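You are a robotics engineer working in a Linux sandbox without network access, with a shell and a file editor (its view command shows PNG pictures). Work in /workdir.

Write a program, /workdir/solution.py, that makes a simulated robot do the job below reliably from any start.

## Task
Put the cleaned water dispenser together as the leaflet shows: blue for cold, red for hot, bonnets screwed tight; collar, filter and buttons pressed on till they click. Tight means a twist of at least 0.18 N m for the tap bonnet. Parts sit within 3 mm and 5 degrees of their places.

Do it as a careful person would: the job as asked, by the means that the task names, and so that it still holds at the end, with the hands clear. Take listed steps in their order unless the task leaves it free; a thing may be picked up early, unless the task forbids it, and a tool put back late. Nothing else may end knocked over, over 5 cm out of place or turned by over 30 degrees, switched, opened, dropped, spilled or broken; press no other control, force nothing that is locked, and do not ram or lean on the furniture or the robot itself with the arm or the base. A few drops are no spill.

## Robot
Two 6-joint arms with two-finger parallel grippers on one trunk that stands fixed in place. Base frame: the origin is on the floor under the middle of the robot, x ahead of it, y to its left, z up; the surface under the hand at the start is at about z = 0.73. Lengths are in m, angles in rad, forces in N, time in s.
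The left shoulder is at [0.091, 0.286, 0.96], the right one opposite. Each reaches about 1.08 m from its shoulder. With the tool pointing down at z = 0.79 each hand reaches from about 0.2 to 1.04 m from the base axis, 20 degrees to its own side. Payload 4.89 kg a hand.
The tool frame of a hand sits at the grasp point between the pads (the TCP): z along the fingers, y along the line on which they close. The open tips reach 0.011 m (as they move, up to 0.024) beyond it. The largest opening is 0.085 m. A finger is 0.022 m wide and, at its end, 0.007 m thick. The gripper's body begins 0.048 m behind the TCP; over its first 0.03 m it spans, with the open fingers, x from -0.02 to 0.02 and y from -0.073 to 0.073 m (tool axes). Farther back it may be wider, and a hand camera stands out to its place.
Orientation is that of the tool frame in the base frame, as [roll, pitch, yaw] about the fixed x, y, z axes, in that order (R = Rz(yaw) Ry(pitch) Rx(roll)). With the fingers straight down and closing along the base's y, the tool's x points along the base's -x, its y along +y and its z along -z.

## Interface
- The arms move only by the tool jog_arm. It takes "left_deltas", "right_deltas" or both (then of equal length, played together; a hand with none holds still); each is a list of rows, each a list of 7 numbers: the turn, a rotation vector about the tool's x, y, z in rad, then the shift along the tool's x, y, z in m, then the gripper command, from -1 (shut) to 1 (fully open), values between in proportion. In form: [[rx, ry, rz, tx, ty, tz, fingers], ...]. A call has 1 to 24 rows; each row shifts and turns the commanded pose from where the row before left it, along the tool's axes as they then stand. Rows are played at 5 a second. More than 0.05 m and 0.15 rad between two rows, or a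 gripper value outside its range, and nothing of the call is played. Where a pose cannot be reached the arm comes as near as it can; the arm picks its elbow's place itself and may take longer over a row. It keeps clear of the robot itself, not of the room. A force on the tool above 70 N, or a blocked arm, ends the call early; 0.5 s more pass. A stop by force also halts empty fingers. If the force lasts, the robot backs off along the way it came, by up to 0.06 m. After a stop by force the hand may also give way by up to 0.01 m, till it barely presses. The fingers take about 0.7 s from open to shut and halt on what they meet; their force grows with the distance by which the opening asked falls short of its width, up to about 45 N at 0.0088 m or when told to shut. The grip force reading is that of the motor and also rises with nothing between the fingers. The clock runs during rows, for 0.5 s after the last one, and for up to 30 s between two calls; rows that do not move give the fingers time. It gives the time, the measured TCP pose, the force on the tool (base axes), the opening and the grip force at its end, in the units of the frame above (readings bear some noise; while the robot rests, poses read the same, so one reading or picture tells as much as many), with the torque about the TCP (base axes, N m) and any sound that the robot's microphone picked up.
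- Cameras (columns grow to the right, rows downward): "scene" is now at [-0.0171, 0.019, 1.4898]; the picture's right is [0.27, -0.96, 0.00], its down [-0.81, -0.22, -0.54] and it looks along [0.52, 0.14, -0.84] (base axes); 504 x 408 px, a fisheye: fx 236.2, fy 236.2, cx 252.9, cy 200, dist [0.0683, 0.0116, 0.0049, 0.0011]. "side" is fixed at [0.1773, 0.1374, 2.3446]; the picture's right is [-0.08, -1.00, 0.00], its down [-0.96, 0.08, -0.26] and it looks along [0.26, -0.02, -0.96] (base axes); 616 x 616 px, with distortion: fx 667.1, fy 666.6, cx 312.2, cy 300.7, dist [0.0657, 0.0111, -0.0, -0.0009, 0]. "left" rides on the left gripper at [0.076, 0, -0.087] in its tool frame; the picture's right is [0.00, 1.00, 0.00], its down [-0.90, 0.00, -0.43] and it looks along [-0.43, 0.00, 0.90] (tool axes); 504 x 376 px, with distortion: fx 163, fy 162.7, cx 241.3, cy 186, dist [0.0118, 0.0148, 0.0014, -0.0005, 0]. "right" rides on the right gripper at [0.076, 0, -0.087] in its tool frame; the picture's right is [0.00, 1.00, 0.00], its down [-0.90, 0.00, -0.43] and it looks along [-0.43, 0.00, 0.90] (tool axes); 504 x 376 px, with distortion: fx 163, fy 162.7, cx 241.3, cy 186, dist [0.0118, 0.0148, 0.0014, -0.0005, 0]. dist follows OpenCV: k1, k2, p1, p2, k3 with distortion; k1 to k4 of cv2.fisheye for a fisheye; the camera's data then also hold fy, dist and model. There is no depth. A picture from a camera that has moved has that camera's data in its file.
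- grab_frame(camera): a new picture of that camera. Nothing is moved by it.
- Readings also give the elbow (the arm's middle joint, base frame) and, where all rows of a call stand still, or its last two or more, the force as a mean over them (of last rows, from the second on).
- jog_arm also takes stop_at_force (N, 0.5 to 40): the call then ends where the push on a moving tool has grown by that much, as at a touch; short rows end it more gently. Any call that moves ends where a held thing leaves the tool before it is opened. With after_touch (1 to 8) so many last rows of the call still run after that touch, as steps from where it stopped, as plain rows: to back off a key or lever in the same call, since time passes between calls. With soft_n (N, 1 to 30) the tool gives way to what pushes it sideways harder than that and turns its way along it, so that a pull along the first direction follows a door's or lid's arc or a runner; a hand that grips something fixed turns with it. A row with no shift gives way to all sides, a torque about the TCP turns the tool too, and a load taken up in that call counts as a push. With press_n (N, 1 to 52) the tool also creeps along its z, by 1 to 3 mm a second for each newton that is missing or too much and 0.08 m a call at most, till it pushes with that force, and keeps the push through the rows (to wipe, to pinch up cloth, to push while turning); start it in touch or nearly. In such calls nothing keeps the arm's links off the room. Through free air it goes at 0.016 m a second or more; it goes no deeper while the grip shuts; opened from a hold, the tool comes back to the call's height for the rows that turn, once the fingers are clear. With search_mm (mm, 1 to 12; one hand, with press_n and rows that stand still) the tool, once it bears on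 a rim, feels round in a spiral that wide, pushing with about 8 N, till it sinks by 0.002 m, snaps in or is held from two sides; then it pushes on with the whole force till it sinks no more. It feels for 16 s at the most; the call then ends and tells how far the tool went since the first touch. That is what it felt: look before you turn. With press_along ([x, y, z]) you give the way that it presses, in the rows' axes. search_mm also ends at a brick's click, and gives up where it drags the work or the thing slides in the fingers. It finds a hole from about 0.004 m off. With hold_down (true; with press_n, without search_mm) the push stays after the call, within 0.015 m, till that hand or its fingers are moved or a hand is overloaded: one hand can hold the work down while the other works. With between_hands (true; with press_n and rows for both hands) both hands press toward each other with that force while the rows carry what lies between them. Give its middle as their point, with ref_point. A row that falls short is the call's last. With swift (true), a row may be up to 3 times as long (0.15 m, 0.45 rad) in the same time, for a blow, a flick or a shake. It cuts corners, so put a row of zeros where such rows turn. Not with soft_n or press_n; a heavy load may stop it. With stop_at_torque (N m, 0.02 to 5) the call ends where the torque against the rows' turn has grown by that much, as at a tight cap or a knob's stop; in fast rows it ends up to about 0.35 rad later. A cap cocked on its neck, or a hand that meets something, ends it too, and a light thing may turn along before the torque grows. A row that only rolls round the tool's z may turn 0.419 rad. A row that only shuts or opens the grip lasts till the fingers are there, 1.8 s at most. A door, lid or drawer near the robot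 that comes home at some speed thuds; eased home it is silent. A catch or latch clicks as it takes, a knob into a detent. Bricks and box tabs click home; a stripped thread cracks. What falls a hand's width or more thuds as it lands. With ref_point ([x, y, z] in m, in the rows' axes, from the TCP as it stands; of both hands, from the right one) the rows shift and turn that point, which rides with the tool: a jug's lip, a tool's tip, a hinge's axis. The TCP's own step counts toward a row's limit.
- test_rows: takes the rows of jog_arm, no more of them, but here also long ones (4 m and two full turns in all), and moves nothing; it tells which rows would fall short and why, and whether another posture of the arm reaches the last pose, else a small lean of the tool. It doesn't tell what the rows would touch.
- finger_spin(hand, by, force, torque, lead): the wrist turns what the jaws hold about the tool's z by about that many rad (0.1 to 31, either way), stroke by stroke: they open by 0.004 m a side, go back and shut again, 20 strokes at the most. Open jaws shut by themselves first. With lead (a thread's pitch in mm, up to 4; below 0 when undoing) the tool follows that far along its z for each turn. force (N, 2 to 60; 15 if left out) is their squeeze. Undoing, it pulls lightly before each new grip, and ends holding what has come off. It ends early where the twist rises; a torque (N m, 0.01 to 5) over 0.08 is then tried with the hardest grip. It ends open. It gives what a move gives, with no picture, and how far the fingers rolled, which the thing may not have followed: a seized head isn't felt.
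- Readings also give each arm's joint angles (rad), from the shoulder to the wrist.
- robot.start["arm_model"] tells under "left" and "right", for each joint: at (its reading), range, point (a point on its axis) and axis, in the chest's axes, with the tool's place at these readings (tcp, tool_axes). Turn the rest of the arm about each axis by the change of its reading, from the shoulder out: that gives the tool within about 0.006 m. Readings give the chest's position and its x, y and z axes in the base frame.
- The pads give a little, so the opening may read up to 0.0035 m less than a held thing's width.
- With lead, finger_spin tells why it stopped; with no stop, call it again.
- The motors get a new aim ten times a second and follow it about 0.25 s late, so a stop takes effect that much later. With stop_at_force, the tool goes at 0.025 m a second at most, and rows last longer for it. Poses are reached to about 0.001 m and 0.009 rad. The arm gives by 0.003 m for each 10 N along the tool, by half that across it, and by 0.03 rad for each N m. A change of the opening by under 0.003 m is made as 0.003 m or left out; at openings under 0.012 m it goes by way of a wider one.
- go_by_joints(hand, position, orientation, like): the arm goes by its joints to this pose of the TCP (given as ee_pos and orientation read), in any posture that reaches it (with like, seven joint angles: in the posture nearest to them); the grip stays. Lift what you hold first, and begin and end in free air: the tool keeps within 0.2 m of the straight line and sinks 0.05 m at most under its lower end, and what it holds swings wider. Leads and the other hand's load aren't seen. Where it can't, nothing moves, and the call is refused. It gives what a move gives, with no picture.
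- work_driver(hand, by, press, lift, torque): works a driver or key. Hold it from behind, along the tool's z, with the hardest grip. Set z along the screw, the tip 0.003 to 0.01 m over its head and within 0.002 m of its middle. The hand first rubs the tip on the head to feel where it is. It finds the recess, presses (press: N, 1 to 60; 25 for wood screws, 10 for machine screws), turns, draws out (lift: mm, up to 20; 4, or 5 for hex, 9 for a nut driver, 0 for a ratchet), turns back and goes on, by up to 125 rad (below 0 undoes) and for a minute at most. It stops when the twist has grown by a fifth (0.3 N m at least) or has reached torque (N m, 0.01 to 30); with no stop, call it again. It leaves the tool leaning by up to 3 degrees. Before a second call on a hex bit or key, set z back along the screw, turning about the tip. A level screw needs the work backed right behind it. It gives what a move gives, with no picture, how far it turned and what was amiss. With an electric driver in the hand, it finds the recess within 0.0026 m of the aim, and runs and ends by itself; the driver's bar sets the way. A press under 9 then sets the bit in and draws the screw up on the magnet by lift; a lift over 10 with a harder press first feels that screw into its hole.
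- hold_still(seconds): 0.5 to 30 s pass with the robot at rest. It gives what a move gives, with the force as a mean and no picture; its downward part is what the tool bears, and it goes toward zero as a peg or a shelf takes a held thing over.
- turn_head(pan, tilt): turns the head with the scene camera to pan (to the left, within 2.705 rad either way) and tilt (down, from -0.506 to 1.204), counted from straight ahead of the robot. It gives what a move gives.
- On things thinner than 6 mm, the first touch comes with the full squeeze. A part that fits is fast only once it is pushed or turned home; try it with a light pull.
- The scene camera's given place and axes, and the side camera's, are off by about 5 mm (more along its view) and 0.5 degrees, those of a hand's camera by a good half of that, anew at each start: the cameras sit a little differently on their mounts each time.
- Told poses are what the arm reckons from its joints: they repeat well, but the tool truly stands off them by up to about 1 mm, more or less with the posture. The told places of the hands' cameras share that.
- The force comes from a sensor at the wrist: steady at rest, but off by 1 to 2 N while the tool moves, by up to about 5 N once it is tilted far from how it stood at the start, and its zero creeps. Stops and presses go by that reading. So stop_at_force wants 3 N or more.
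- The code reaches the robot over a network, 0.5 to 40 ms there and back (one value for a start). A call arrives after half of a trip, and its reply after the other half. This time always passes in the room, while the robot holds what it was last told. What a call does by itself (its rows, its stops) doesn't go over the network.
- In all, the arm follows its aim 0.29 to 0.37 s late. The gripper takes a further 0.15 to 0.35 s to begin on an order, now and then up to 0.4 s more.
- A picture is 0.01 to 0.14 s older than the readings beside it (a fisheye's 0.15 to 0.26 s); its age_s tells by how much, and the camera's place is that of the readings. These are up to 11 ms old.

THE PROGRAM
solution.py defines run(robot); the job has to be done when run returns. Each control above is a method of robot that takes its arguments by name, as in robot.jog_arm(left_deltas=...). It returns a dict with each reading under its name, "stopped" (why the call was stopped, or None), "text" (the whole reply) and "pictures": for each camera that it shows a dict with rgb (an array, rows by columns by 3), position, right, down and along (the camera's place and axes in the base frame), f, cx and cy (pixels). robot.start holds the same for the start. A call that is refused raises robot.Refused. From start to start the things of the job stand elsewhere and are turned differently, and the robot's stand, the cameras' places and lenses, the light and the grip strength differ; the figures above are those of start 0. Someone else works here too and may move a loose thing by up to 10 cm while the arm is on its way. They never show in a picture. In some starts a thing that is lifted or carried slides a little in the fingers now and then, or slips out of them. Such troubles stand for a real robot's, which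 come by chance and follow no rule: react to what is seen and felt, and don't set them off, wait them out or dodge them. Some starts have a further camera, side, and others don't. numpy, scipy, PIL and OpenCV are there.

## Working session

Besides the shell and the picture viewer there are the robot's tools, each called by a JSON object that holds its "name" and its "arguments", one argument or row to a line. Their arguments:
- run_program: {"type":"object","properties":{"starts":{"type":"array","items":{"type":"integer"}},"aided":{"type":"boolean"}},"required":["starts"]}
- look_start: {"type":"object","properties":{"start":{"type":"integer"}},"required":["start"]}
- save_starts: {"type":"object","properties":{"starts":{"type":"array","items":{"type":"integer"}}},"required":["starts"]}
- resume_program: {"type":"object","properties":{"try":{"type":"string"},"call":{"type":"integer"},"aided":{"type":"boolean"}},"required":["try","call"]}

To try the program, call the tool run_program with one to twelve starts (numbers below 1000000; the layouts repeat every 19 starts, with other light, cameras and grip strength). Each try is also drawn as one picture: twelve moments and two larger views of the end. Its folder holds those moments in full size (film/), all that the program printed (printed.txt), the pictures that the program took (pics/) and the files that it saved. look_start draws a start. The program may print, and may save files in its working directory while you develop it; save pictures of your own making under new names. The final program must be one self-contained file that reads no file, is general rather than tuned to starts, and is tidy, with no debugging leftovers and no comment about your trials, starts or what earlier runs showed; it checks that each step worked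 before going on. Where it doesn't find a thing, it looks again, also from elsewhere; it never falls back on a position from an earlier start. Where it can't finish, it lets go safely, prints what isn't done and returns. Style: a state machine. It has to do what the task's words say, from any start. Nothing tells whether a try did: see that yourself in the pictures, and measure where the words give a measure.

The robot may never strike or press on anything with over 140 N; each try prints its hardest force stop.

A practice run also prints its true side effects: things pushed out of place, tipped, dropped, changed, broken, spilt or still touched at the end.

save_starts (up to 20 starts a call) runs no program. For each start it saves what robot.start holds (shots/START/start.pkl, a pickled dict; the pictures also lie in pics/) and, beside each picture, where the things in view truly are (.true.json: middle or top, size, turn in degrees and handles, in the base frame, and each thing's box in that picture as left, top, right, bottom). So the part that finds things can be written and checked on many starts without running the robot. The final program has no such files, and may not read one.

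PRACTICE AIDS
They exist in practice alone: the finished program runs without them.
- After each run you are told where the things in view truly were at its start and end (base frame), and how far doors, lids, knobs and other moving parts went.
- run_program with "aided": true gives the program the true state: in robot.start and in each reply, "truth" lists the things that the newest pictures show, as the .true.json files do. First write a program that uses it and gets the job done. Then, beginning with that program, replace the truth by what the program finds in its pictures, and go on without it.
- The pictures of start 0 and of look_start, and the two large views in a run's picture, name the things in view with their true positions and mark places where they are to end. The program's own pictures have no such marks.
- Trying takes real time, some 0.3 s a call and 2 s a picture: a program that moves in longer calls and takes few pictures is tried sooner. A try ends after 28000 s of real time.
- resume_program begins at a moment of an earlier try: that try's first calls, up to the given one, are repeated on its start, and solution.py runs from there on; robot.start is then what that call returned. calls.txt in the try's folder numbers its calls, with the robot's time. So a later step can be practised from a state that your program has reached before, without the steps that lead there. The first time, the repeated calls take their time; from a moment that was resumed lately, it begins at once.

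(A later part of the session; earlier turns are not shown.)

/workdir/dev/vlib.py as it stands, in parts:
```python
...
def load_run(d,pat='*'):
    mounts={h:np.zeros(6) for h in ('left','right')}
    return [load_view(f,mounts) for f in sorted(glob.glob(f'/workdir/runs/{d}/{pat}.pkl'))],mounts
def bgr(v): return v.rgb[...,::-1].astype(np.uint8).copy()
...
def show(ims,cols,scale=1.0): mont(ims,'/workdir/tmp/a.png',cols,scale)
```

```bash
cd /workdir; cat src/e_motion.py src/f1_view.py src/f2_sight.py
```

```text
# ------------------------------------------------------------------------------------------------
# Moving the hands
# ------------------------------------------------------------------------------------------------

class Link:
    """Calls the robot, and keeps its latest readings and the sounds that it has heard."""

    def __init__(self, robot):
        self.robot, self.reply, self.sounds = robot, robot.start, []

    def call(self, control, **arguments):
        try:
            self.reply = getattr(self.robot, control)(**arguments)
        except self.robot.Refused as refusal:
            raise Trouble(f"{control} was refused: {refusal}")
        self.sounds += [line for line in self.reply["text"].splitlines() if line.startswith("heard")]
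        return self.reply

    def picture(self, camera):
        return self.robot.grab_frame(camera=camera)["pictures"][camera]


class Hand:
    """One arm with its gripper. Every move starts from the measured pose."""

    def __init__(self, link, side):
        self.link, self.side = link, side
        self.model = ArmModel(link.robot.start["arm_model"][side], link.robot.start["chest position"])
        self.fingers = 2 * min(self.width / FULL_OPENING, 1.0) - 1

    def reading(self, name):
        return np.array(self.link.reply[f"{self.side}_{name}"], float)

    @property
    def width(self):
        return float(self.reading("gripper_width"))

    @property
    def frame(self):
        return Frame(self.reading("ee_pos"), Rotation.from_euler("xyz", self.reading("orientation")).as_matrix())

    @property
    def pose(self):
        frame = self.frame
        return self.model.unwound([*frame.origin, frame.yaw, np.arctan2(frame.axes[2, 0], -frame.axes[2, 2])])

    def rows(self, frames):
        steps = (a.inverse() @ b for a, b in zip([self.frame] + frames, frames))
        return [[*Rotation.from_matrix(step.axes).as_rotvec().tolist(), *step.origin.tolist(), float(self.fingers)]
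                for step in steps]

    def play(self, rows, **options):
        """Plays the rows; returns why they were stopped, or None."""
        for first in range(0, len(rows), 24):
            stopped = self.link.call("jog_arm", **{f"{self.side}_deltas": rows[first:first + 24]}, **options)["stopped"]
            if stopped:
                return stopped
        return None

    def still(self, count):
        return [[0.0] * 6 + [float(self.fingers)]] * count

    def trace(self, waypoints, stride):
        """Tool frames along straight lines through the waypoints, `stride` apart at most."""
        frames, last = [], self.pose
        for pose in waypoints:
            count = max(span(last, pose) / stride, np.abs(pose[3:] - last[3:]).sum() / 0.13)
            frames += [tool_frame(p) for p in chain(last, pose, int(count) + 2)[1:]]
            last = pose
        return frames

    def can_follow(self, waypoints):
        frames = self.trace(waypoints, 0.04)
        picked = [frames[k] for k in np.unique(np.linspace(0, len(frames) - 1, 24).round().astype(int))]
        try:
            return "short" not in self.link.robot.test_rows(**{f"{self.side}_deltas": self.rows(picked)})["text"]
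        except self.link.robot.Refused:
            return False

    def move(self, waypoints, stride=0.025):
        """Goes through free air, and comes to rest."""
        stopped = self.play(self.rows(self.trace(waypoints, stride)) + self.still(2))
        if stopped or span(self.pose, waypoints[-1]) > 0.012:
            raise Trouble(f"the {self.side} hand did not get there: {stopped or 'out of reach'}")

    def shift(self, offset, stride=0.01):
        frame, count = self.frame, int(length(offset) / stride) + 1
        return self.rows([Frame(frame.origin + np.multiply(offset, k / count), frame.axes) for k in range(1, count + 1)])

    def rise(self, height):
        stopped = self.play(self.shift(height * UP) + self.still(2))
        if stopped:
            raise Trouble(f"the {self.side} hand could not rise: {stopped}")

    def settle(self, pose, tolerance=0.0003):
        """Comes to the pose finely. The joints have play, so each try ends on the same way down."""
        radial = (pose[:3] - self.model.base) * (1, 1, 0)
        aside = np.r_[np.cross(UP, radial) * 0.002 / length(radial), 0, 0]
        for _ in range(5):
            self.move([raised(pose, 0.007) + aside, raised(pose, 0.004), raised(pose, 0.0015), pose], 0.006)
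            if length(self.pose[:2] - pose[:2]) < tolerance:
                break

    def feel(self, offset, force=4.0, stride=0.003):
        """Moves by the offset unless it meets something on the way; tells whether it did."""
        stopped = self.play(self.shift(offset, stride), stop_at_force=force)
        if stopped and "as was asked" not in stopped:
            raise Trouble(f"the {self.side} hand was stopped: {stopped}")
        return bool(stopped)

    def press(self, force, rows=None, **options):
        """Pushes straight down with this force."""
        return self.play(rows or self.still(5), press_n=force, press_along=(-self.frame.axes[2]).tolist(), **options)

    def open(self, width):
        self.fingers = 2 * width / FULL_OPENING - 1
        self.play(self.still(2))

    def shut(self):
        self.open(0.0)


# ------------------------------------------------------------------------------------------------
# Pictures
# ------------------------------------------------------------------------------------------------

def sample(image, pixels):
    """The image at these pixels (columns, rows), interpolated; zero outside."""
    flat = np.asarray(pixels, np.float32).reshape(-1, 2)
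    padded = np.resize(flat, (len(flat) // 1024 + 1, 1024, 2))
    values = cv2.remap(image, padded, None, cv2.INTER_LINEAR).reshape(-1, *image.shape[2:])
    return values[:len(flat)].reshape(pixels.shape[:-1] + image.shape[2:])


def paint_hull(image, pixels):
    hull = cv2.convexHull(np.round(np.clip(pixels, -4000, 4000) * 16).astype(np.int32))
    cv2.fillConvexPoly(image, hull, 1, cv2.LINE_8, 4)


class View:
    """A picture of a hand camera. `mount` corrects the camera's told place: a shift and a turn, in its axes."""

    def __init__(self, picture, tool, opening, mount):
        axes = np.array([picture["right"], picture["down"], picture["along"]]).T
        self.told = Frame(picture["position"], Rotation.from_matrix(axes).as_matrix())
        self.mount = mount
        self.focal = np.array([picture["f"], picture.get("fy", picture["f"])])
        self.centre = np.array([picture["cx"], picture["cy"]])
        self.distortion = np.r_[picture.get("dist", []), np.zeros(5)][:5]
        self.rgb = picture["rgb"].astype(np.float32)
        self.clear = self.unhidden(tool, opening)

    @property
    def camera(self):
        return self.told @ Frame(self.mount[:3], turn(self.mount[3:]))

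    def project(self, points):
        """Pixels of the points; those that the lens cannot see come out far off the picture."""
        local = self.camera.inner(points)
        depth = np.maximum(local[..., 2], np.hypot(local[..., 0], local[..., 1]) / 2.5 + 1e-9)
        x, y = local[..., 0] / depth, local[..., 1] / depth
        k1, k2, p1, p2, k3 = self.distortion
        r = x * x + y * y
        gain = 1 + r * (k1 + r * (k2 + r * k3))
        bent = np.stack([x * gain + 2 * p1 * x * y + p2 * (r + 2 * x * x),
                         y * gain + 2 * p2 * x * y + p1 * (r + 2 * y * y)], -1)
        return bent * self.focal + self.centre

    def on_level(self, pixel, z):
        """The point at height z that shows at this pixel."""
        plain = cv2.undistortPoints(np.reshape((pixel - self.centre) / self.focal, (1, 1, 2)), np.eye(3), self.distortion)
        ray = self.camera.axes @ np.r_[plain.ravel(), 1]
        return self.camera.origin + ray * (z - self.camera.origin[2]) / min(ray[2], -0.01)

    def layers(self):
        """Images from 0 to 1: the brightness, and how surely each pixel is wood or has a part's colour."""
        soft = cv2.GaussianBlur(self.rgb, (0, 0), 0.7)
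        red, green, blue = np.moveaxis(np.log(soft + 6), -1, 0)
        warm, yellow = red - green, green - blue
        brown = (np.abs(warm - 0.17) < 0.09) & (np.abs(yellow - 0.26) < 0.12) & (self.clear > 0)
        warm -= np.median(warm[brown]) if brown.sum() > 2000 else 0.17
        yellow -= np.median(yellow[brown]) if brown.sum() > 2000 else 0.26

        def ramp(values, start, end):
            return np.clip((values - start) / (end - start), 0, 1).astype(np.float32)

        cool = -(warm + yellow)
        layers = {"bright": soft[..., 2] / 255, "red": ramp(warm - 0.3 * yellow, 0.1, 0.6),
                  "green": ramp(yellow - warm, 0.15, 0.55) * ramp(yellow, -0.3, -0.15)}
        layers["blue"] = ramp(cool, 0.3, 0.95) * (1 - layers["green"])
        tinted = np.maximum(layers["red"], layers["green"])
        layers["wood"] = (1 - ramp(cool, 0.1, 0.42)) * (1 - tinted)
        layers["grey"] = layers["dark"] = (1 - layers["wood"]) * (1 - tinted) * (1 - ramp(cool, 0.7, 0.95))
        return layers

    def unhidden(self, tool, opening):
        """1 where the picture shows something other than the hand itself."""
        hidden = np.zeros(self.rgb.shape[:2], np.uint8)
        ball = np.vstack([np.eye(3), -np.eye(3), (np.indices((2, 2, 2)).reshape(3, -1).T * 2 - 1) / np.sqrt(3)])
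        for *centre, radius, _ in hand_spheres(round(opening, 3))[:-11]:
            paint_hull(hidden, self.project(tool.outer(centre + ball * (radius + 0.002))))
        hidden = np.maximum.accumulate(hidden, axis=0)
        hidden[:2] = hidden[:, :2] = hidden[:, -2:] = 1
        return (1 - hidden).astype(np.float32)


# ------------------------------------------------------------------------------------------------
# Fitting shapes to pictures
# ------------------------------------------------------------------------------------------------

def outline(view, frame, solid, spacing=3.0):
    """Points (in the frame) along the solid's outline in the view, and the outward directions in the picture."""
    pixels = view.project(frame.outer(solid.corners)).astype(np.float32)
    ring = cv2.convexHull(pixels, returnPoints=False).ravel()
    ring = np.r_[ring, ring[0]]
    sides = np.diff(pixels[ring], axis=0)
    run = np.r_[0, np.cumsum(length(sides))]
    at = np.linspace(0, run[-1], int(np.clip(run[-1] / spacing, 12, 160)), endpoint=False)
    side = np.minimum(np.searchsorted(run, at, side="right"), len(sides)) - 1
    points = np.stack([np.interp(at, run, values) for values in solid.corners[ring].T], -1)
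    return points, sides[side, ::-1] * (1, -1) / (length(sides[side])[:, None] + 1e-9)


def find_edges(image, pixels, outward, reach):
    """How far outward from each pixel the image falls most steeply, and whether it clearly does."""
    steps = np.arange(-reach - 1, reach + 1.01, 0.5)
    profile = sample(image, pixels[:, None] + steps[:, None] * outward[:, None])
    fall, steps = profile[:, :-2] - profile[:, 2:], steps[1:-1]
    peak = (fall[:, 1:-1] >= fall[:, :-2]) & (fall[:, 1:-1] >= fall[:, 2:])
    best = (peak * fall[:, 1:-1] * np.exp(-0.5 * (steps[1:-1] / reach) ** 2)).argmax(1) + 1
    before, top, after = (fall[np.arange(len(fall)), best + k] for k in (-1, 0, 1))
    offset = steps[best] + 0.25 * (before - after) / np.minimum(before - 2 * top + after, -1e-6)
    return offset, (top > 0.025) & (top >= np.maximum(before, after))


def fit_outlines(views, marks, place, spread, reaches, visible):
    """Moves a thing till its outlines lie on the edges in the views.

    A mark is a solid, an image layer, and +1 or -1 as the layer is higher or lower inside. `place` gives the thing's
    frame for a vector of corrections, of which `spread` tells the likely sizes. Returns the frame, the number of
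    outline points in sight, and the share of them that lie on an edge.
    """
    x, expected, close = np.zeros(len(spread)), 0, 0
    for reach in reaches:
        frame, seen, expected = place(x), [], 0
        for view in views:
            for solid, layer, sign in marks:
                points, outward = outline(view, frame, solid)
                pixels = view.project(frame.outer(points))
                keep = np.minimum(*(sample(view.clear, pixels + k * outward) for k in (-reach - 1, reach + 1))) > 0.99
                keep[keep] = visible(view, frame, points[keep], solid)
                if keep.any():
                    offset, found = find_edges(view.layers[layer], pixels[keep], sign * outward[keep], reach)
                    edge = pixels[keep] + sign * offset[:, None] * outward[keep]
                    seen.append((view, points[keep][found], edge[found], outward[keep][found]))
                    expected += keep.sum()
        groups = [(view, *(np.vstack(column) for column in zip(*(rest for v, *rest in seen if v is view))))
                  for view in dict.fromkeys(view for view, *_ in seen)]

        def misses(x):
            frame = place(x)
            return np.concatenate([np.sum((view.project(frame.outer(points)) - edge) * outward, 1)
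                                   for view, points, edge, outward in groups] + [np.zeros(0)])

        for _ in range(3):
            miss = misses(x)
            slopes = np.stack([misses(x + step) - miss for step in np.diag(spread) / 100], -1) * 100
            weights = 1 / (1 + (miss / max(0.4, reach / 4)) ** 2)
            x = x - spread * np.linalg.solve((slopes.T * weights) @ slopes + np.eye(len(x)),
                                             (slopes.T * weights) @ miss + x / spread)
        close = np.sum(np.abs(misses(x)) < 1.0)
    return place(x), expected, close / max(expected, 1)


def silhouette(view, kind, frame, margin=8):
    """The pixels round a part: their places, and how far each lies outside the part's outline (0 within)."""
    hulls = [view.project(frame.outer(solid.corners)) for solid in kind.solids]
    low = np.maximum(np.min(hulls, (0, 1)).astype(int) - margin, 0)
    high = np.minimum(np.max(hulls, (0, 1)).astype(int) + margin + 1, view.clear.shape[::-1])
    if np.any(high <= low):
        return None
    fine = np.zeros(3 * (high - low)[::-1], np.uint8)
    for hull in hulls:
        paint_hull(fine, 3 * (hull - low) + 1)
    outside = cv2.distanceTransform(1 - fine, cv2.DIST_L2, 3)[1::3, 1::3] / 3
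    return (slice(low[1], high[1]), slice(low[0], high[0])), outside


# ------------------------------------------------------------------------------------------------
# Finding the things
# ------------------------------------------------------------------------------------------------

def disc(z, radius, x=0.0, y=0.0):
    return Solid(z, z, radius, x=x, y=y)


TOP_MARKS = [(Solid(BODY.z1, BODY.z1, BODY.radius, BODY.dx, BODY.dy), "bright", 1),
             (disc(BODY.z1, TANK.radius, TANK.x), "bright", -1)]
FRONT_MARKS = [(Solid(0, .004, 0, .045, .081, x=.14), "bright", 1),
               *((disc(TAP_TOP, radius, TAP_X, y), "bright", sign)
                 for y in (COLD_Y, HOT_Y) for radius, sign in ((.0133, 1), (.0096, -1)))]


class Sight:
    """Keeps the world up to date from pictures of the hand cameras."""

    def __init__(self, world):
        self.world = world
        self.mounts = {"left": np.zeros(6), "right": np.zeros(6)}

    def find_dispenser(self, views):
        """Looks for the white top with its dark tank, and then for the side that has the taps."""
        world, cell = self.world, 0.005
        plane = np.moveaxis(np.mgrid[0.1:1.2:cell, -0.8:0.8:cell, 0:1], 0, -1)[:, :, 0] + (world.table + BODY.z1) * UP
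        total = count = 0
        for view in views:
            pixels = view.project(plane)
            clear = sample(view.clear, pixels)
            total, count = total + clear * sample(view.layers["bright"], pixels), count + clear
        level = (total / np.maximum(count, 0.1)).astype(np.float32)
        patch = np.moveaxis(np.mgrid[-24:25, -24:25, 0:1], 0, -1).reshape(-1, 3) * cell + 0.2 * UP
        matches = []
        for yaw in np.arange(18) * PI / 36:
            local = patch @ turn_z(yaw)
            top = (BODY.distance(local) < 0) & (TANK.distance(local) > 0)
            fit = cv2.matchTemplate(level, top.reshape(49, 49).astype(np.float32), cv2.TM_CCOEFF)
            row, column = np.unravel_index(fit.argmax(), fit.shape)
            matches.append((fit.max(), *plane[row + 24, column + 24, :2], yaw))
        _, x, y, yaw = max(matches)
        sides = []
        for quarter in range(4):
            world.dispenser = Frame.level(x, y, world.table, yaw + quarter * PI / 2)
            world.dispenser = self.fit_dispenser(views, TOP_MARKS, (8, 5, 3), 0.01)[0]
            _, expected, share = self.fit_dispenser(views, FRONT_MARKS[1:], (3, 2), 0.003)
            sides.append((share * expected, quarter, world.dispenser))
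        world.dispenser = max(sides)[2]
        return sides

    def visible(self, view, frame, points, _):
        return self.world.in_line_of_sight(view.camera.origin, frame.outer(points))

    def fit_dispenser(self, views, marks, reaches, doubt):
        start = self.world.dispenser

        def place(x):
            return start @ Frame.level(x[0], x[1], 0, x[2])

        return fit_outlines(views, marks, place, np.array([1, 1, 5]) * doubt, reaches, self.visible)

    def calibrate(self, views):
        """Finds the dispenser's exact place together with the way that the cameras sit on the hands."""
        world, start = self.world, self.world.dispenser

        def place(x):
            self.mounts["left"][:], self.mounts["right"][:] = x[4:10], x[10:]
            return start @ Frame.level(*x[:4])

        spread = np.r_[0.01, 0.01, 0.003, 0.05, np.tile(np.repeat([0.002, 0.004], 3), 2)] / 4
        world.dispenser, _, share = fit_outlines(views, TOP_MARKS + FRONT_MARKS, place, spread, (5, 3, 2, 1.5, 1.5), self.visible)
        return share
```

```bash
cd /workdir; cat src/g_job.py; cat dev/t_truth.py dev/t_collect.py dev/vlib.py dev/m6.py dev/t_rec.py dev/lay.py dev/pm.py dev/build.py
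```

```text
# ------------------------------------------------------------------------------------------------
# The job
# ------------------------------------------------------------------------------------------------

PARKING = {"left": np.array([0.40, 0.40, 1.22, 0, 0]), "right": np.array([0.40, -0.40, 1.22, 0, 0])}
TABLE = 0.73
HOVER = 0.06
LEAD = 0.0015 / (2 * PI)
TIGHT = 0.33
MOST_TROUBLES = 8


class Assembly:
    """The state machine. A state is a method that does its work and returns the next state.

    survey -> choose -> approach -> grasp -> carry -> align -> insert -> (fastening) -> check -> choose
    A part that must change hands goes carry -> set_down -> choose. Any trouble leads to recover.
    """

    def __init__(self, robot):
        self.link = Link(robot)
        self.hands = {side: Hand(self.link, side) for side in PARKING}
        self.world = World(TABLE, Clutter(TABLE))
        self.planner = Planner(self.world, {side: hand.model for side, hand in self.hands.items()}, PARKING)
        self.sight = Sight(self.link, self.world)
        self.hand = self.part = self.plan = self.held = None
        self.troubles = self.quiet = 0

    def run(self):
        state = self.survey
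        while state:
            try:
                state = state()
            except Trouble as trouble:
                print(f"{self.step.label}: {trouble}")
                self.troubles += 1
                state = self.recover if self.troubles <= MOST_TROUBLES else None

    @property
    def step(self):
        return STEPS[min(len(self.world.fitted), len(STEPS) - 1)]

    @property
    def foot(self):
        """The frame of the held part's foot."""
        return self.hand.frame @ self.held

    def pose_for(self, foot):
        """The pose that brings the held part's foot to this place, with the planned yaw and lean."""
        pose = self.plan.place.copy()
        pose[:3] = foot - tool_axes(pose) @ self.held.origin
        return pose

    def way(self, hand, goal):
        load = part_spheres(self.part.kind, self.held) if self.held and hand is self.hand else None
        self.planner.resting = {side: other.pose for side, other in self.hands.items()}
        way = self.planner.route(hand.side, hand.pose, goal, hand.width, load, self.part if load is not None else None)
        self.planner.resting = dict(PARKING)
        return way if way and hand.can_follow(way) else None

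    def travel(self, hand, goal):
        way = self.way(hand, goal)
        if not way:
            raise Trouble(f"no free way for the {hand.side} hand")
        hand.move(way)

    def take_turn(self, side):
        """Parks the other hand, so that this one has room."""
        for hand in self.hands.values():
            if hand.side != side and span(hand.pose, PARKING[hand.side]) > 0.02:
                self.travel(hand, PARKING[hand.side])
        self.hand = self.hands.get(side)

    def survey(self):
        self.sight.survey(self)
        return self.choose

    def choose(self):
        step = self.step
        parts = [part for part in self.world.loose if part.kind is step.kind and part.colour == step.colour]
        if not parts:
            raise Trouble("the part is not in sight")
        for self.plan, self.part in self.planner.carries(step, parts):
            self.take_turn(self.plan.side)
            if self.way(self.hand, raised(self.plan.pick, HOVER)):
                return self.approach
        raise Trouble("no way to take the part")

    def approach(self):
        self.travel(self.hand, raised(self.plan.pick, HOVER))
        self.hand.open(taking_width(self.plan.grasp))
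        return self.grasp

    def grasp(self):
        hand, part, grasp = self.hand, self.part, self.plan.grasp
        planned = part.frame
        for height in (HOVER, 0.008):
            pick = self.plan.pick.copy()
            if height < HOVER:
                hand.move([raised(self.picking_pose(planned), 0.02)], 0.012)
                hand.settle(raised(self.picking_pose(planned), height))
            if not self.sight.follow(hand, part):
                raise Trouble("the part is no longer where it was")
            if length(part.frame.origin - planned.origin) > 0.01:
                hand.rise(HOVER - height)
                return self.choose
        if hand.feel(self.picking_pose(planned)[:3] - hand.pose[:3]):
            raise Trouble("the fingers met something")
        hand.shut()
        if abs(hand.width - grasp.width) > 0.002:
            raise Trouble(f"the fingers closed to {hand.width * 1000:.1f} mm")
        self.held = hand.frame.inverse() @ part.frame
        self.held.origin[1] = (tool_frame(self.plan.pick).inverse() @ planned).origin[1]
        return self.carry

    def picking_pose(self, planned):
        """The planned pose for taking the part, moved along with the part."""
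        spin = wrap(2 * (self.part.frame.yaw - planned.yaw)) / 2 * self.part.kind.oblong
        pose = self.plan.pick + (0, 0, 0, spin, 0)
        pose[:3] = self.part.frame.origin + turn_z(spin) @ (pose[:3] - planned.origin)
        return pose

    def carry(self):
        self.sight.note_hold(self, "shut")
        self.hand.rise(HOVER)
        self.sight.note_hold(self, "lifted")
        self.travel(self.hand, raised(self.plan.place, 0.02 + (0 if self.plan.spot else standoff(self.step))))
        self.sight.note_hold(self, "carried")
        return self.set_down if self.plan.spot else self.align

    def set_down(self):
        hand = self.hand
        hand.feel((self.world.table - 0.003 - self.foot.origin[2]) * UP)
        self.part.frame = Frame.level(*self.foot.origin[:2], self.world.table, self.foot.yaw)
        self.let_go(HOVER)
        return self.choose

    def let_go(self, height):
        self.hand.open(leaving_width(self.plan.grasp))
        self.held = None
        self.hand.rise(height)

    def align(self):
        step = self.step
        self.sight.follow_dispenser(self)
        self.hand.settle(self.pose_for(self.world.release(step).origin + standoff(step) * UP))
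        self.sight.note_hold(self, "aligned")
        return self.insert

    def height_left(self):
        return self.foot.origin[2] - self.world.release(self.step).origin[2]

    def insert(self):
        hand, step = self.hand, self.step
        self.quiet = len(self.link.sounds)
        beyond = 0.0 if step.kind in (SPRING, GRILLE) else 0.002
        hand.feel(-(self.height_left() + beyond) * UP, stride=0.002)
        self.sight.note_hold(self, "down")
        if self.height_left() > 0.002:
            hand.press(8, search_mm=3)
            print("  ", self.link.reply["stopped"][-150:])
            self.sight.note_hold(self, "searched")
            hand.feel(-(self.height_left() + beyond) * UP, stride=0.002)
        if self.height_left() > 0.002:
            raise Trouble(f"it stops {self.height_left() * 1000:.0f} mm too high")
        return getattr(self, step.fastening)

    def rest(self):
        self.let_go(standoff(self.step))
        return self.check

    def press(self):
        hand, step = self.hand, self.step
        hand.open(leaving_width(self.plan.grasp))
        self.held = None
        if not self.snapped():
            top = self.world.release(step).origin + step.kind.height * UP
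            yaw, lean = hand.pose[3:]
            touch = pressing_pose(top, yaw, lean)
            hand.rise(touch[2] + 0.012 - hand.pose[2])
            hand.shut()
            hand.settle(raised(touch, 0.005), 0.0006)
            hand.feel(-0.009 * UP, stride=0.002)
            self.sight.note_hold(self, "on top")
            for force in (15, 25, 35, 44, 52):
                hand.press(force)
                if self.snapped():
                    print("  snap at", force)
                    break
            else:
                raise Trouble("it does not click")
        hand.rise(0.03)
        return self.check

    def snapped(self):
        return any("snap" in sound or "click" in sound for sound in self.link.sounds[self.quiet:])

    def screw(self):
        """Turns the bonnet down stroke by stroke, and goes on in small steps once it resists."""
        hand, grasp = self.hand, self.plan.grasp
        axis, start = self.foot.origin, hand.pose[3]
        circle = holding_poses(self.world.seat(self.step).origin - 0.002 * UP, start + YAWS, grasp)
        stroke = self.planner.stroke_room(hand.side, circle, self.part)[0] * YAWS[1]
        turned, resists, idle = 0.0, False, self.twist(axis)
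        while turned < 10 * PI:
            angles = np.linspace(0, stroke, int(stroke / (0.07 if resists else 0.1)) + 2)[1:]
            poses = raised(holding_poses(axis, start - angles, grasp), -LEAD * (turned + angles))
            rows = hand.rows([tool_frame(pose) for pose in poses])
            if resists:
                for row in rows:
                    hand.play([row] + hand.still(1))
                    if self.twist(axis) - idle > TIGHT:
                        break
                resists = self.twist(axis) - idle > 0.1
            elif turned < PI:
                resists = hand.press(4, rows + hand.still(1), stop_at_torque=0.15)
            else:
                resists = hand.play(rows + hand.still(1), stop_at_torque=0.15)
            twist, push, end = self.twist(axis), hand.reading("force"), hand.pose[3]
            turned += start - end
            hand.open(leaving_width(grasp))
            idle = self.twist(axis)
            if twist - idle > 0.8 * TIGHT:
                print("  tight", round(twist - idle, 2), "after", round(turned, 1), "stroke", round(stroke, 1))
                self.held = None
                hand.rise(0.04)
                return self.check
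            axis[:2] += 0.00008 * (push - hand.reading("force"))[:2]
            hand.move(list(raised(holding_poses(axis, np.linspace(end, start, 6), grasp), -LEAD * turned)))
            hand.shut()
        raise Trouble("the bonnet does not get tight")

    def twist(self, axis):
        """The torque on the tool about the upright line through `axis`."""
        hand = self.hand
        return (hand.reading("wrist_torque") + np.cross(hand.frame.origin - axis, hand.reading("force")))[2]

    def slide(self):
        front = self.world.dispenser.axes[:, 0]
        self.hand.play(self.hand.shift(0.0015 * UP))
        print("  slide", self.hand.feel(-(self.step.short[0] + 0.002) * front, stride=0.001))
        self.sight.note_hold(self, "slid")
        self.let_go(0.03)
        return self.check

    def nudge(self):
        step, front = self.step, self.world.dispenser.axes[:, 0]
        self.let_go(0.02)
        self.sight.note_hold(self, "left")
        self.part.frame = self.world.release(step)
        travel = step.short[0] + 0.013
        contact = self.world.release(step).outer((step.kind.width * 0 + 0.025 + 0.005, 0, 0.002))
        self.world.loose.remove(self.part)
        options = self.planner.nudges(contact, travel)
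        self.world.loose.append(self.part)
        for side, pose in options:
            self.take_turn(side)
            self.hand.shut()
            self.travel(self.hand, raised(pose, 0.02))
            self.hand.move([pose], 0.006)
            print("  nudge", self.hand.feel(-travel * front, stride=0.001))
            self.hand.play(self.hand.shift(0.01 * front))
            self.hand.rise(0.02)
            return self.check
        raise Trouble("no way to push it in")

    def check(self):
        self.sight.note_hold(self, "done")
        self.world.loose.remove(self.part)
        self.world.fitted.append(self.step)
        self.troubles = 0
        return self.choose if len(self.world.fitted) < len(STEPS) else self.finish

    def recover(self):
        self.sight.note_hold(self, "trouble")
        return None

    def finish(self):
        self.take_turn(None)


def run(robot):
    Assembly(robot).run()
import pickle
np.set_printoptions(precision=1,suppress=True,linewidth=170)
KN={'baffle':BAFFLE,'collar':COLLAR,'filter':FILTER,'valve':VALVE,'spring':SPRING,'bonnet':BONNET,'button':BUTTON,'pan':PAN,'grille':GRILLE}
COL={'baffle':'blue','collar':'grey','filter':'green','spring':'grey','bonnet':'dark','pan':'dark','grille':'grey'}
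def kind_of(t): return KN.get(t['name'].split()[-1])
def tframe(t): return Frame.level(t['centre'][0],t['centre'][1],t['foot_top_z'][0],np.radians(t['yaw'])+PI/2)
def dframe(t):
    a=np.radians(t['yaw'])-PI/2; c=t['centre']; return Frame.level(c[0]-.045*np.cos(a),c[1]-.045*np.sin(a),0.73,a)
class Sight:
    def __init__(s,link,world): s.link,s.world=link,world; s.n=0
    def grab(s,side,save=None):
        r=s.link.robot.grab_frame(camera=side); p=r['pictures'][side]
        if save:
            s.n+=1
            pickle.dump({'pic':p,'truth':r['truth'],'read':{k:v for k,v in s.link.reply.items() if k not in('pictures','truth','arm_model')}},open(f'{s.n:03d}_{save}.pkl','wb'))
        return p,r['truth']
    def survey(s,job):
        w=s.world; T={}; cols={}; w.clutter=Clutter(0.73)
        job.link.reply=dict(job.link.reply)
        for hand in job.hands.values(): hand.move([raised(hand.pose,max(1.1-hand.pose[2],0))]); hand.move([PARKING[hand.side]])
        for x in (.72,.45):
          for side,hand in job.hands.items():
            sg=1 if side=='left' else -1
            for y in (.4,.12):
                pose=np.array([x,sg*y,1.1,0,0]); hand.move([raised(hand.pose,max(1.1-hand.pose[2],0)),pose])
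                p,tr=s.grab(side,'survey')
                for t in tr:
                    key=(t['name'],tuple(t['centre'])); T[key]=t; cols.setdefault(key,0)
                    q=(np.array(t['centre'])-p['position'])@np.array([p['right'],p['down'],p['along']]).T
                    u,v=np.round(q[:2]/q[2]*p['f']*(1+.0118*(q[:2]@q[:2]/q[2]**2))+[p['cx'],p['cy']]).astype(int)
                    if 8<u<495 and 8<v<200:
                        c=p['rgb'][v-7:v+8,u-7:u+8].reshape(-1,3).astype(float); cols[key]+=(c[:,2]>1.5*c[:,0]+15).sum()-(c[:,0]>2.5*c[:,1]+5).sum()
            hand.move([np.array([x,sg*.42,1.1,0,0])])
        for key,t in T.items():
            n=t['name'].split()[-1]
            if n=='dispenser': w.dispenser=dframe(t)
            elif n in KN: w.loose.append(Part(KN[n],COL.get(n) or ('blue' if cols[key]>0 else 'red'),tframe(t)))
        for step in STEPS:
            on=[p for p in w.loose if p.kind is step.kind and length(p.frame.origin-w.seat(step).origin)<.006]
            if on: w.loose.remove(on[0]); w.fitted.append(step)
        print('parts',len(w.loose),len(w.fitted))
        C=w.clutter; G=np.stack(np.meshgrid(*[np.arange(n) for n in C.SHAPE],indexing='ij'),-1)*C.CELL+C.corner
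        occ=np.zeros(C.SHAPE,bool)
        for t in T.values():
            if t['name']=='leaflet':
                L=Frame.level(*t['centre'][:2],0.73,np.radians(t['yaw'])).inner(G)
                occ|=(abs(L[...,0])<.215)&(abs(L[...,1])<.1)&(L[...,2]<np.minimum(.272,(L[...,1]+.1)/.16*.265+.02))
        D=w.dispenser.inner(G); occ|=(abs(D[...,0]+.23)<.06)&(abs(D[...,1]-.52)<.11)&(D[...,2]<.05)
        C.fill(occ); top=(abs(D[...,0,0]+.045)<.33)&(abs(D[...,0,1])<.7)
        C.tabletop=ndimage.distance_transform_edt(top)*C.CELL
        y=w.dispenser.origin[1]; w.sides=(min(-.6,y-.7),max(.6,y+.7))
    def nearest(s,tr,kind,at):
        c=[t for t in tr if kind_of(t) is kind]
        return min(c,key=lambda t:length(tframe(t).origin-at)) if c else None
    def follow(s,hand,part):
        p,tr=s.grab(hand.side,'look_'+part.kind.name); t=s.nearest(tr,part.kind,part.frame.origin)
        if t is None: return False
        d=tframe(t).origin-part.frame.origin
        if length(d)>.003: print('  MOVED',part.kind.name,d*1e3,'hand at',(hand.pose[:3]-part.frame.origin)*1e3,'t',s.link.reply['time'])
        part.frame=tframe(t); return True
    def follow_dispenser(s,job):
        p,tr=s.grab(job.hand.side)
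        for t in tr:
            if 'dispenser' in t['name']:
                d=dframe(t).origin-s.world.dispenser.origin
                if length(d)>.0015: print('  DISPENSER MOVED',d*1e3)
                s.world.dispenser=dframe(t)
    def note_hold(s,job,tag):
        if tag=='stroke' and s.n%4: s.n+=1; return
        p,tr=s.grab(job.hand.side,tag.replace(' ','')+'_'+job.step.kind.name); k=job.step.kind
        at=job.foot.origin if job.held else s.world.seat(job.step).origin
        t=s.nearest(tr,k,at)
        if t is None: print('  ',job.step.label,tag,'not seen'); return
        d=np.array(t['centre'])-k.height/2*UP-at
        if job.held:
            if length(d)>.0016 or t['tilt']>1 or tag in('down','searched','slid'): print('  ',job.step.label,tag,'held off',d@job.hand.frame.axes*1e3,'tilt',t['tilt'],'left',round(job.height_left()*1e3,1),'F',job.hand.reading('force'),'w',job.hand.width)
        elif tag!='on top': print('  ',job.step.label,tag,job.hand.side,'lean',round(np.degrees(job.plan.grasp.lean)),'off',d@s.world.dispenser.axes*1e3,'tilt',t['tilt'],'yaw',t['yaw'],'t',round(s.link.reply['time']),s.link.sounds[job.quiet:])
        if tag=='trouble':
            for t in tr:
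                if kind_of(t) is k: print('    ',t)
def survey_poses(side):
    sign = 1 if side == "left" else -1
    rows = ((0.36, -0.15), (0.60, 0.0), (0.80, -0.25))
    return [np.array([x, sign * y, 1.12, 0, lean]) for y, order in ((0.40, 1), (0.13, -1)) for x, lean in rows[::order]]
def calibration_poses(dispenser):
    poses = []
    for yaw, lean, x, y, z in ((0, 0, .09, 0, .40), (1.5, 0.2, .09, 0, .38), (-1.5, 0.2, .09, 0, .38), (0, -0.3, .09, 0, .36), (0.8,-0.2,.07,0,.42),(-0.8,-0.2,.07,0,.42)):
        pose = np.array([0, 0, 0, yaw, lean]); axes = tool_axes(pose)
        sight = axes @ (-0.09, 0, 1.0); aim = dispenser.outer((x, y, 0.18))
        camera = aim - sight * (z - 0.18) / abs(sight[2])
        pose[:3] = camera - axes @ (0.076, 0, -0.087); poses.append(pose)
    return poses
def run(robot):
    job=Assembly(robot); s=job.sight; w=job.world; T={}
    w.clutter=Clutter(0.73); occ=np.zeros(Clutter.SHAPE,bool); occ[22:,:,:27]=True; w.clutter.fill(occ)
    for side,hand in job.hands.items():
        job.take_turn(side)
        for pose in survey_poses(side):
            job.travel(hand,pose); p,tr=s.grab(side,'survey_'+side)
            for t in tr: T[t['name']]=t
    w.dispenser=dframe(T['desk water dispenser']); occ[:]=False
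    G=np.stack(np.meshgrid(*[np.arange(n) for n in Clutter.SHAPE],indexing='ij'),-1)*.01+w.clutter.corner
    t=T['leaflet']; L=Frame.level(*t['centre'][:2],0.73,np.radians(t['yaw'])).inner(G); occ|=(abs(L[...,0])<.215)&(abs(L[...,1])<.1)&(L[...,2]<.27); w.clutter.fill(occ)
    for side in ('right','left'):
        job.take_turn(side); hand=job.hand
        for pose in calibration_poses(w.dispenser):
            way=job.way(hand,pose)
            if way: hand.move(way); s.grab(side,'calib_'+side)
            else: print('no way',side,pose)
from sol import *
import pickle,glob,os,time,sys
from mont import mont
from lay import truth
np.set_printoptions(precision=2,suppress=True,linewidth=170)
def load_view(f,mounts):
    d=pickle.load(open(f,'rb')); p=d['pic']; r=d['read']
    side=min(('left','right'),key=lambda h:length(np.array(r[h+'_ee_pos'])-p['position']))
    tool=Frame(r[side+'_ee_pos'],Rotation.from_euler('xyz',r[side+'_orientation']).as_matrix())
    v=View(p,tool,r[side+'_gripper_width'],mounts[side]); v.side=side; v.truth=d.get('truth'); v.name=os.path.basename(f)[:-4]; v.tool=tool; v.read=r
    return v
def load_run(d,pat='*'):
    mounts={h:np.zeros(6) for h in ('left','right')}
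    return [load_view(f,mounts) for f in sorted(glob.glob(f'/workdir/runs/{d}/{pat}.pkl'))],mounts
def bgr(v): return v.rgb[...,::-1].astype(np.uint8).copy()
def outline(im,mask,col):
    c,_=cv2.findContours((mask>0.5).astype(np.uint8),cv2.RETR_LIST,cv2.CHAIN_APPROX_NONE); cv2.drawContours(im,c,-1,col,1); return im
def show(ims,cols,scale=1.0): mont(ims,'/workdir/tmp/a.png',cols,scale)
from vlib import *
def dtruth(s):
    t=[t for t in truth(s) if 'dispenser' in t['name']][0]; a=np.radians(t['yaw'])-PI/2; c=t['centre']; return Frame.level(c[0]-.045*np.cos(a),c[1]-.045*np.sin(a),0.73,a)
if __name__=='__main__':
  for s in (2,3,4,5,8,9,10,11):
    t0=time.time(); V,m=load_run(f'020_start{s}'); w=World(.73,Clutter(.73)); S=Sight(w); S.mounts=m; t1=time.time()
    sides=S.find_dispenser(V[:12]); D=dtruth(s); t2=time.time()
    print(s,[round(x[0]) for x in sides],D.inner(w.dispenser.origin)*1e3,round(np.degrees(wrap(w.dispenser.yaw-D.yaw)),2),end=' | ')
    share=S.calibrate(V)
    print(round(share,2),D.inner(w.dispenser.origin)*1e3,round(np.degrees(wrap(w.dispenser.yaw-D.yaw)),2),'t',np.diff([t0,t1,t2,time.time()]).round(1)); print('    ',m['left']*1e3,m['right']*1e3)
    pickle.dump((m,w.dispenser),open(f'../tmp/cal{s}.pkl','wb'))
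def _recover(job):
    s=job.sight; hand=job.hand; k=job.step.kind
    print('   at',job.world.dispenser.inner(hand.pose[:3])*1e3,'above pick',(hand.pose-job.plan.pick)[:3]*1e3,'lean',round(np.degrees(hand.pose[4])),'w',hand.width,'t',round(job.link.reply['time']),job.link.sounds[-1:])
    was=job.part.frame.origin; job.held=None; job.link.call('hold_still',seconds=2)
    hand.open(max(hand.width+.008,.02)); hand.rise(max(1.08-hand.pose[2],.01))
    p,tr=s.grab(hand.side,'dropped_'+k.name)
    others=[p.frame.origin for p in job.world.loose if p is not job.part and p.kind is k]+[job.world.seat(st).origin for st in job.world.fitted if st.kind is k]
    c=[t for t in tr if kind_of(t) is k and all(length(tframe(t).origin-o)>.008 for o in others)]
    for t in c: print('   now',(np.array(t['centre'])-was)*1e3,'D',job.world.dispenser.inner(t['centre'])*1e3,'tilt',t['tilt'],t['foot_top_z'])
    if c and c[0]['tilt']<5 and c[0]['foot_top_z'][0]<.732 and job.troubles<4: job.part.frame=tframe(c[0]); return job.choose
    print('   SKIP'); job.world.loose.remove(job.part); job.world.fitted.append(job.step); job.troubles=0
    return job.choose if len(job.world.fitted)<len(STEPS) else None
Assembly.recover=_recover
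_p=print
_log=open('log.txt','w')
def print(*a):
    _p(*a,file=_log,flush=True)
import json,glob,pickle,numpy as np
def truth(s):
    T={}
    for f in glob.glob(f'/workdir/shots/{s}/pics/*.true.json'):
        for t in json.load(open(f))['things']: T[(t['name'],tuple(t['centre']))]=t
    return list(T.values())
if __name__=='__main__':
    for s in range(19):
        T=truth(s); st=pickle.load(open(f'/workdir/shots/{s}/start.pkl','rb'))
        g=lambda n:[(t['centre'][:2],t['yaw']) for t in T if n in t['name']]
        print(s,len(T),'z',set(t['foot_top_z'][0] for t in T),'D',g('dispenser'),'L',g('leaflet'),'pan',g('pan'),'gr',g('grille'),np.round(st['left_ee_pos'],2),np.round(st['right_ee_pos'],2))
import pickle,glob,sys,cv2,os
from mont import mont
def load(f): return pickle.load(open(f,'rb'))
def pm(files,cols=4,scale=1.0,crop=None,gamma=1.0):
    ims=[]
    for f in files:
        im=load(f)['pic']['rgb'][...,::-1].copy()
        if crop: im=im[crop[1]:crop[3],crop[0]:crop[2]]
        im=cv2.resize(im,None,fx=scale,fy=scale,interpolation=cv2.INTER_CUBIC)
        cv2.putText(im,os.path.basename(f)[:-4],(3,12),0,0.42,(0,255,255),1); ims.append(im)
    mont(ims,'/workdir/tmp/a.png',cols,gamma=gamma)
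import glob,sys
parts=sorted(glob.glob('/workdir/src/*.py'))
src=''.join(open(f).read() for f in parts)
extra=''.join(open(f).read() for f in sys.argv[1:])
open('/workdir/solution.py','w').write(src+('\n\n'+extra if extra else ''))
open('/workdir/dev/sol.py','w').write(src)
```

```bash
cd /workdir/dev; ls ../runs/020_start2 | head -40; cat mont.py; python -c "
from vlib import *
V,m=load_run('020_start8','*survey*')
show([bgr(v) for v in V],3,1.0)
"
```

```text
001_survey_left.pkl
002_survey_left.pkl
003_survey_left.pkl
004_survey_left.pkl
005_survey_left.pkl
006_survey_left.pkl
007_survey_right.pkl
008_survey_right.pkl
009_survey_right.pkl
010_survey_right.pkl
011_survey_right.pkl
012_survey_right.pkl
013_calib_right.pkl
014_calib_right.pkl
015_calib_right.pkl
016_calib_right.pkl
017_calib_right.pkl
018_calib_left.pkl
019_calib_left.pkl
020_calib_left.pkl
021_calib_left.pkl
022_calib_left.pkl
calls.txt
film
film.png
pics
printed.txt
solution.py
import cv2,numpy as np,sys,os
def mont(fs,out,cols=3,scale=1.0,rot=False,crop=None,gamma=1.0):
    ims=[]
    for f in fs:
        im=cv2.imread(f) if isinstance(f,str) else f
        if crop: im=im[crop[1]:crop[3],crop[0]:crop[2]]
        if rot: im=cv2.rotate(im,cv2.ROTATE_180)
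        if gamma!=1: im=(255*(im/255.)**gamma).astype(np.uint8)
        im=cv2.resize(im,None,fx=scale,fy=scale,interpolation=cv2.INTER_CUBIC)
        if isinstance(f,str): cv2.putText(im,os.path.basename(f)[:-4],(4,14),0,0.5,(0,255,255),1)
        ims.append(im)
    H=max(i.shape[0] for i in ims);W=max(i.shape[1] for i in ims)
    ims=[cv2.copyMakeBorder(i,0,H-i.shape[0],0,W-i.shape[1],0) for i in ims]
    while len(ims)%cols: ims.append(np.zeros_like(ims[0]))
    cv2.imwrite(out,np.vstack([np.hstack(ims[r:r+cols]) for r in range(0,len(ims),cols)]))
```

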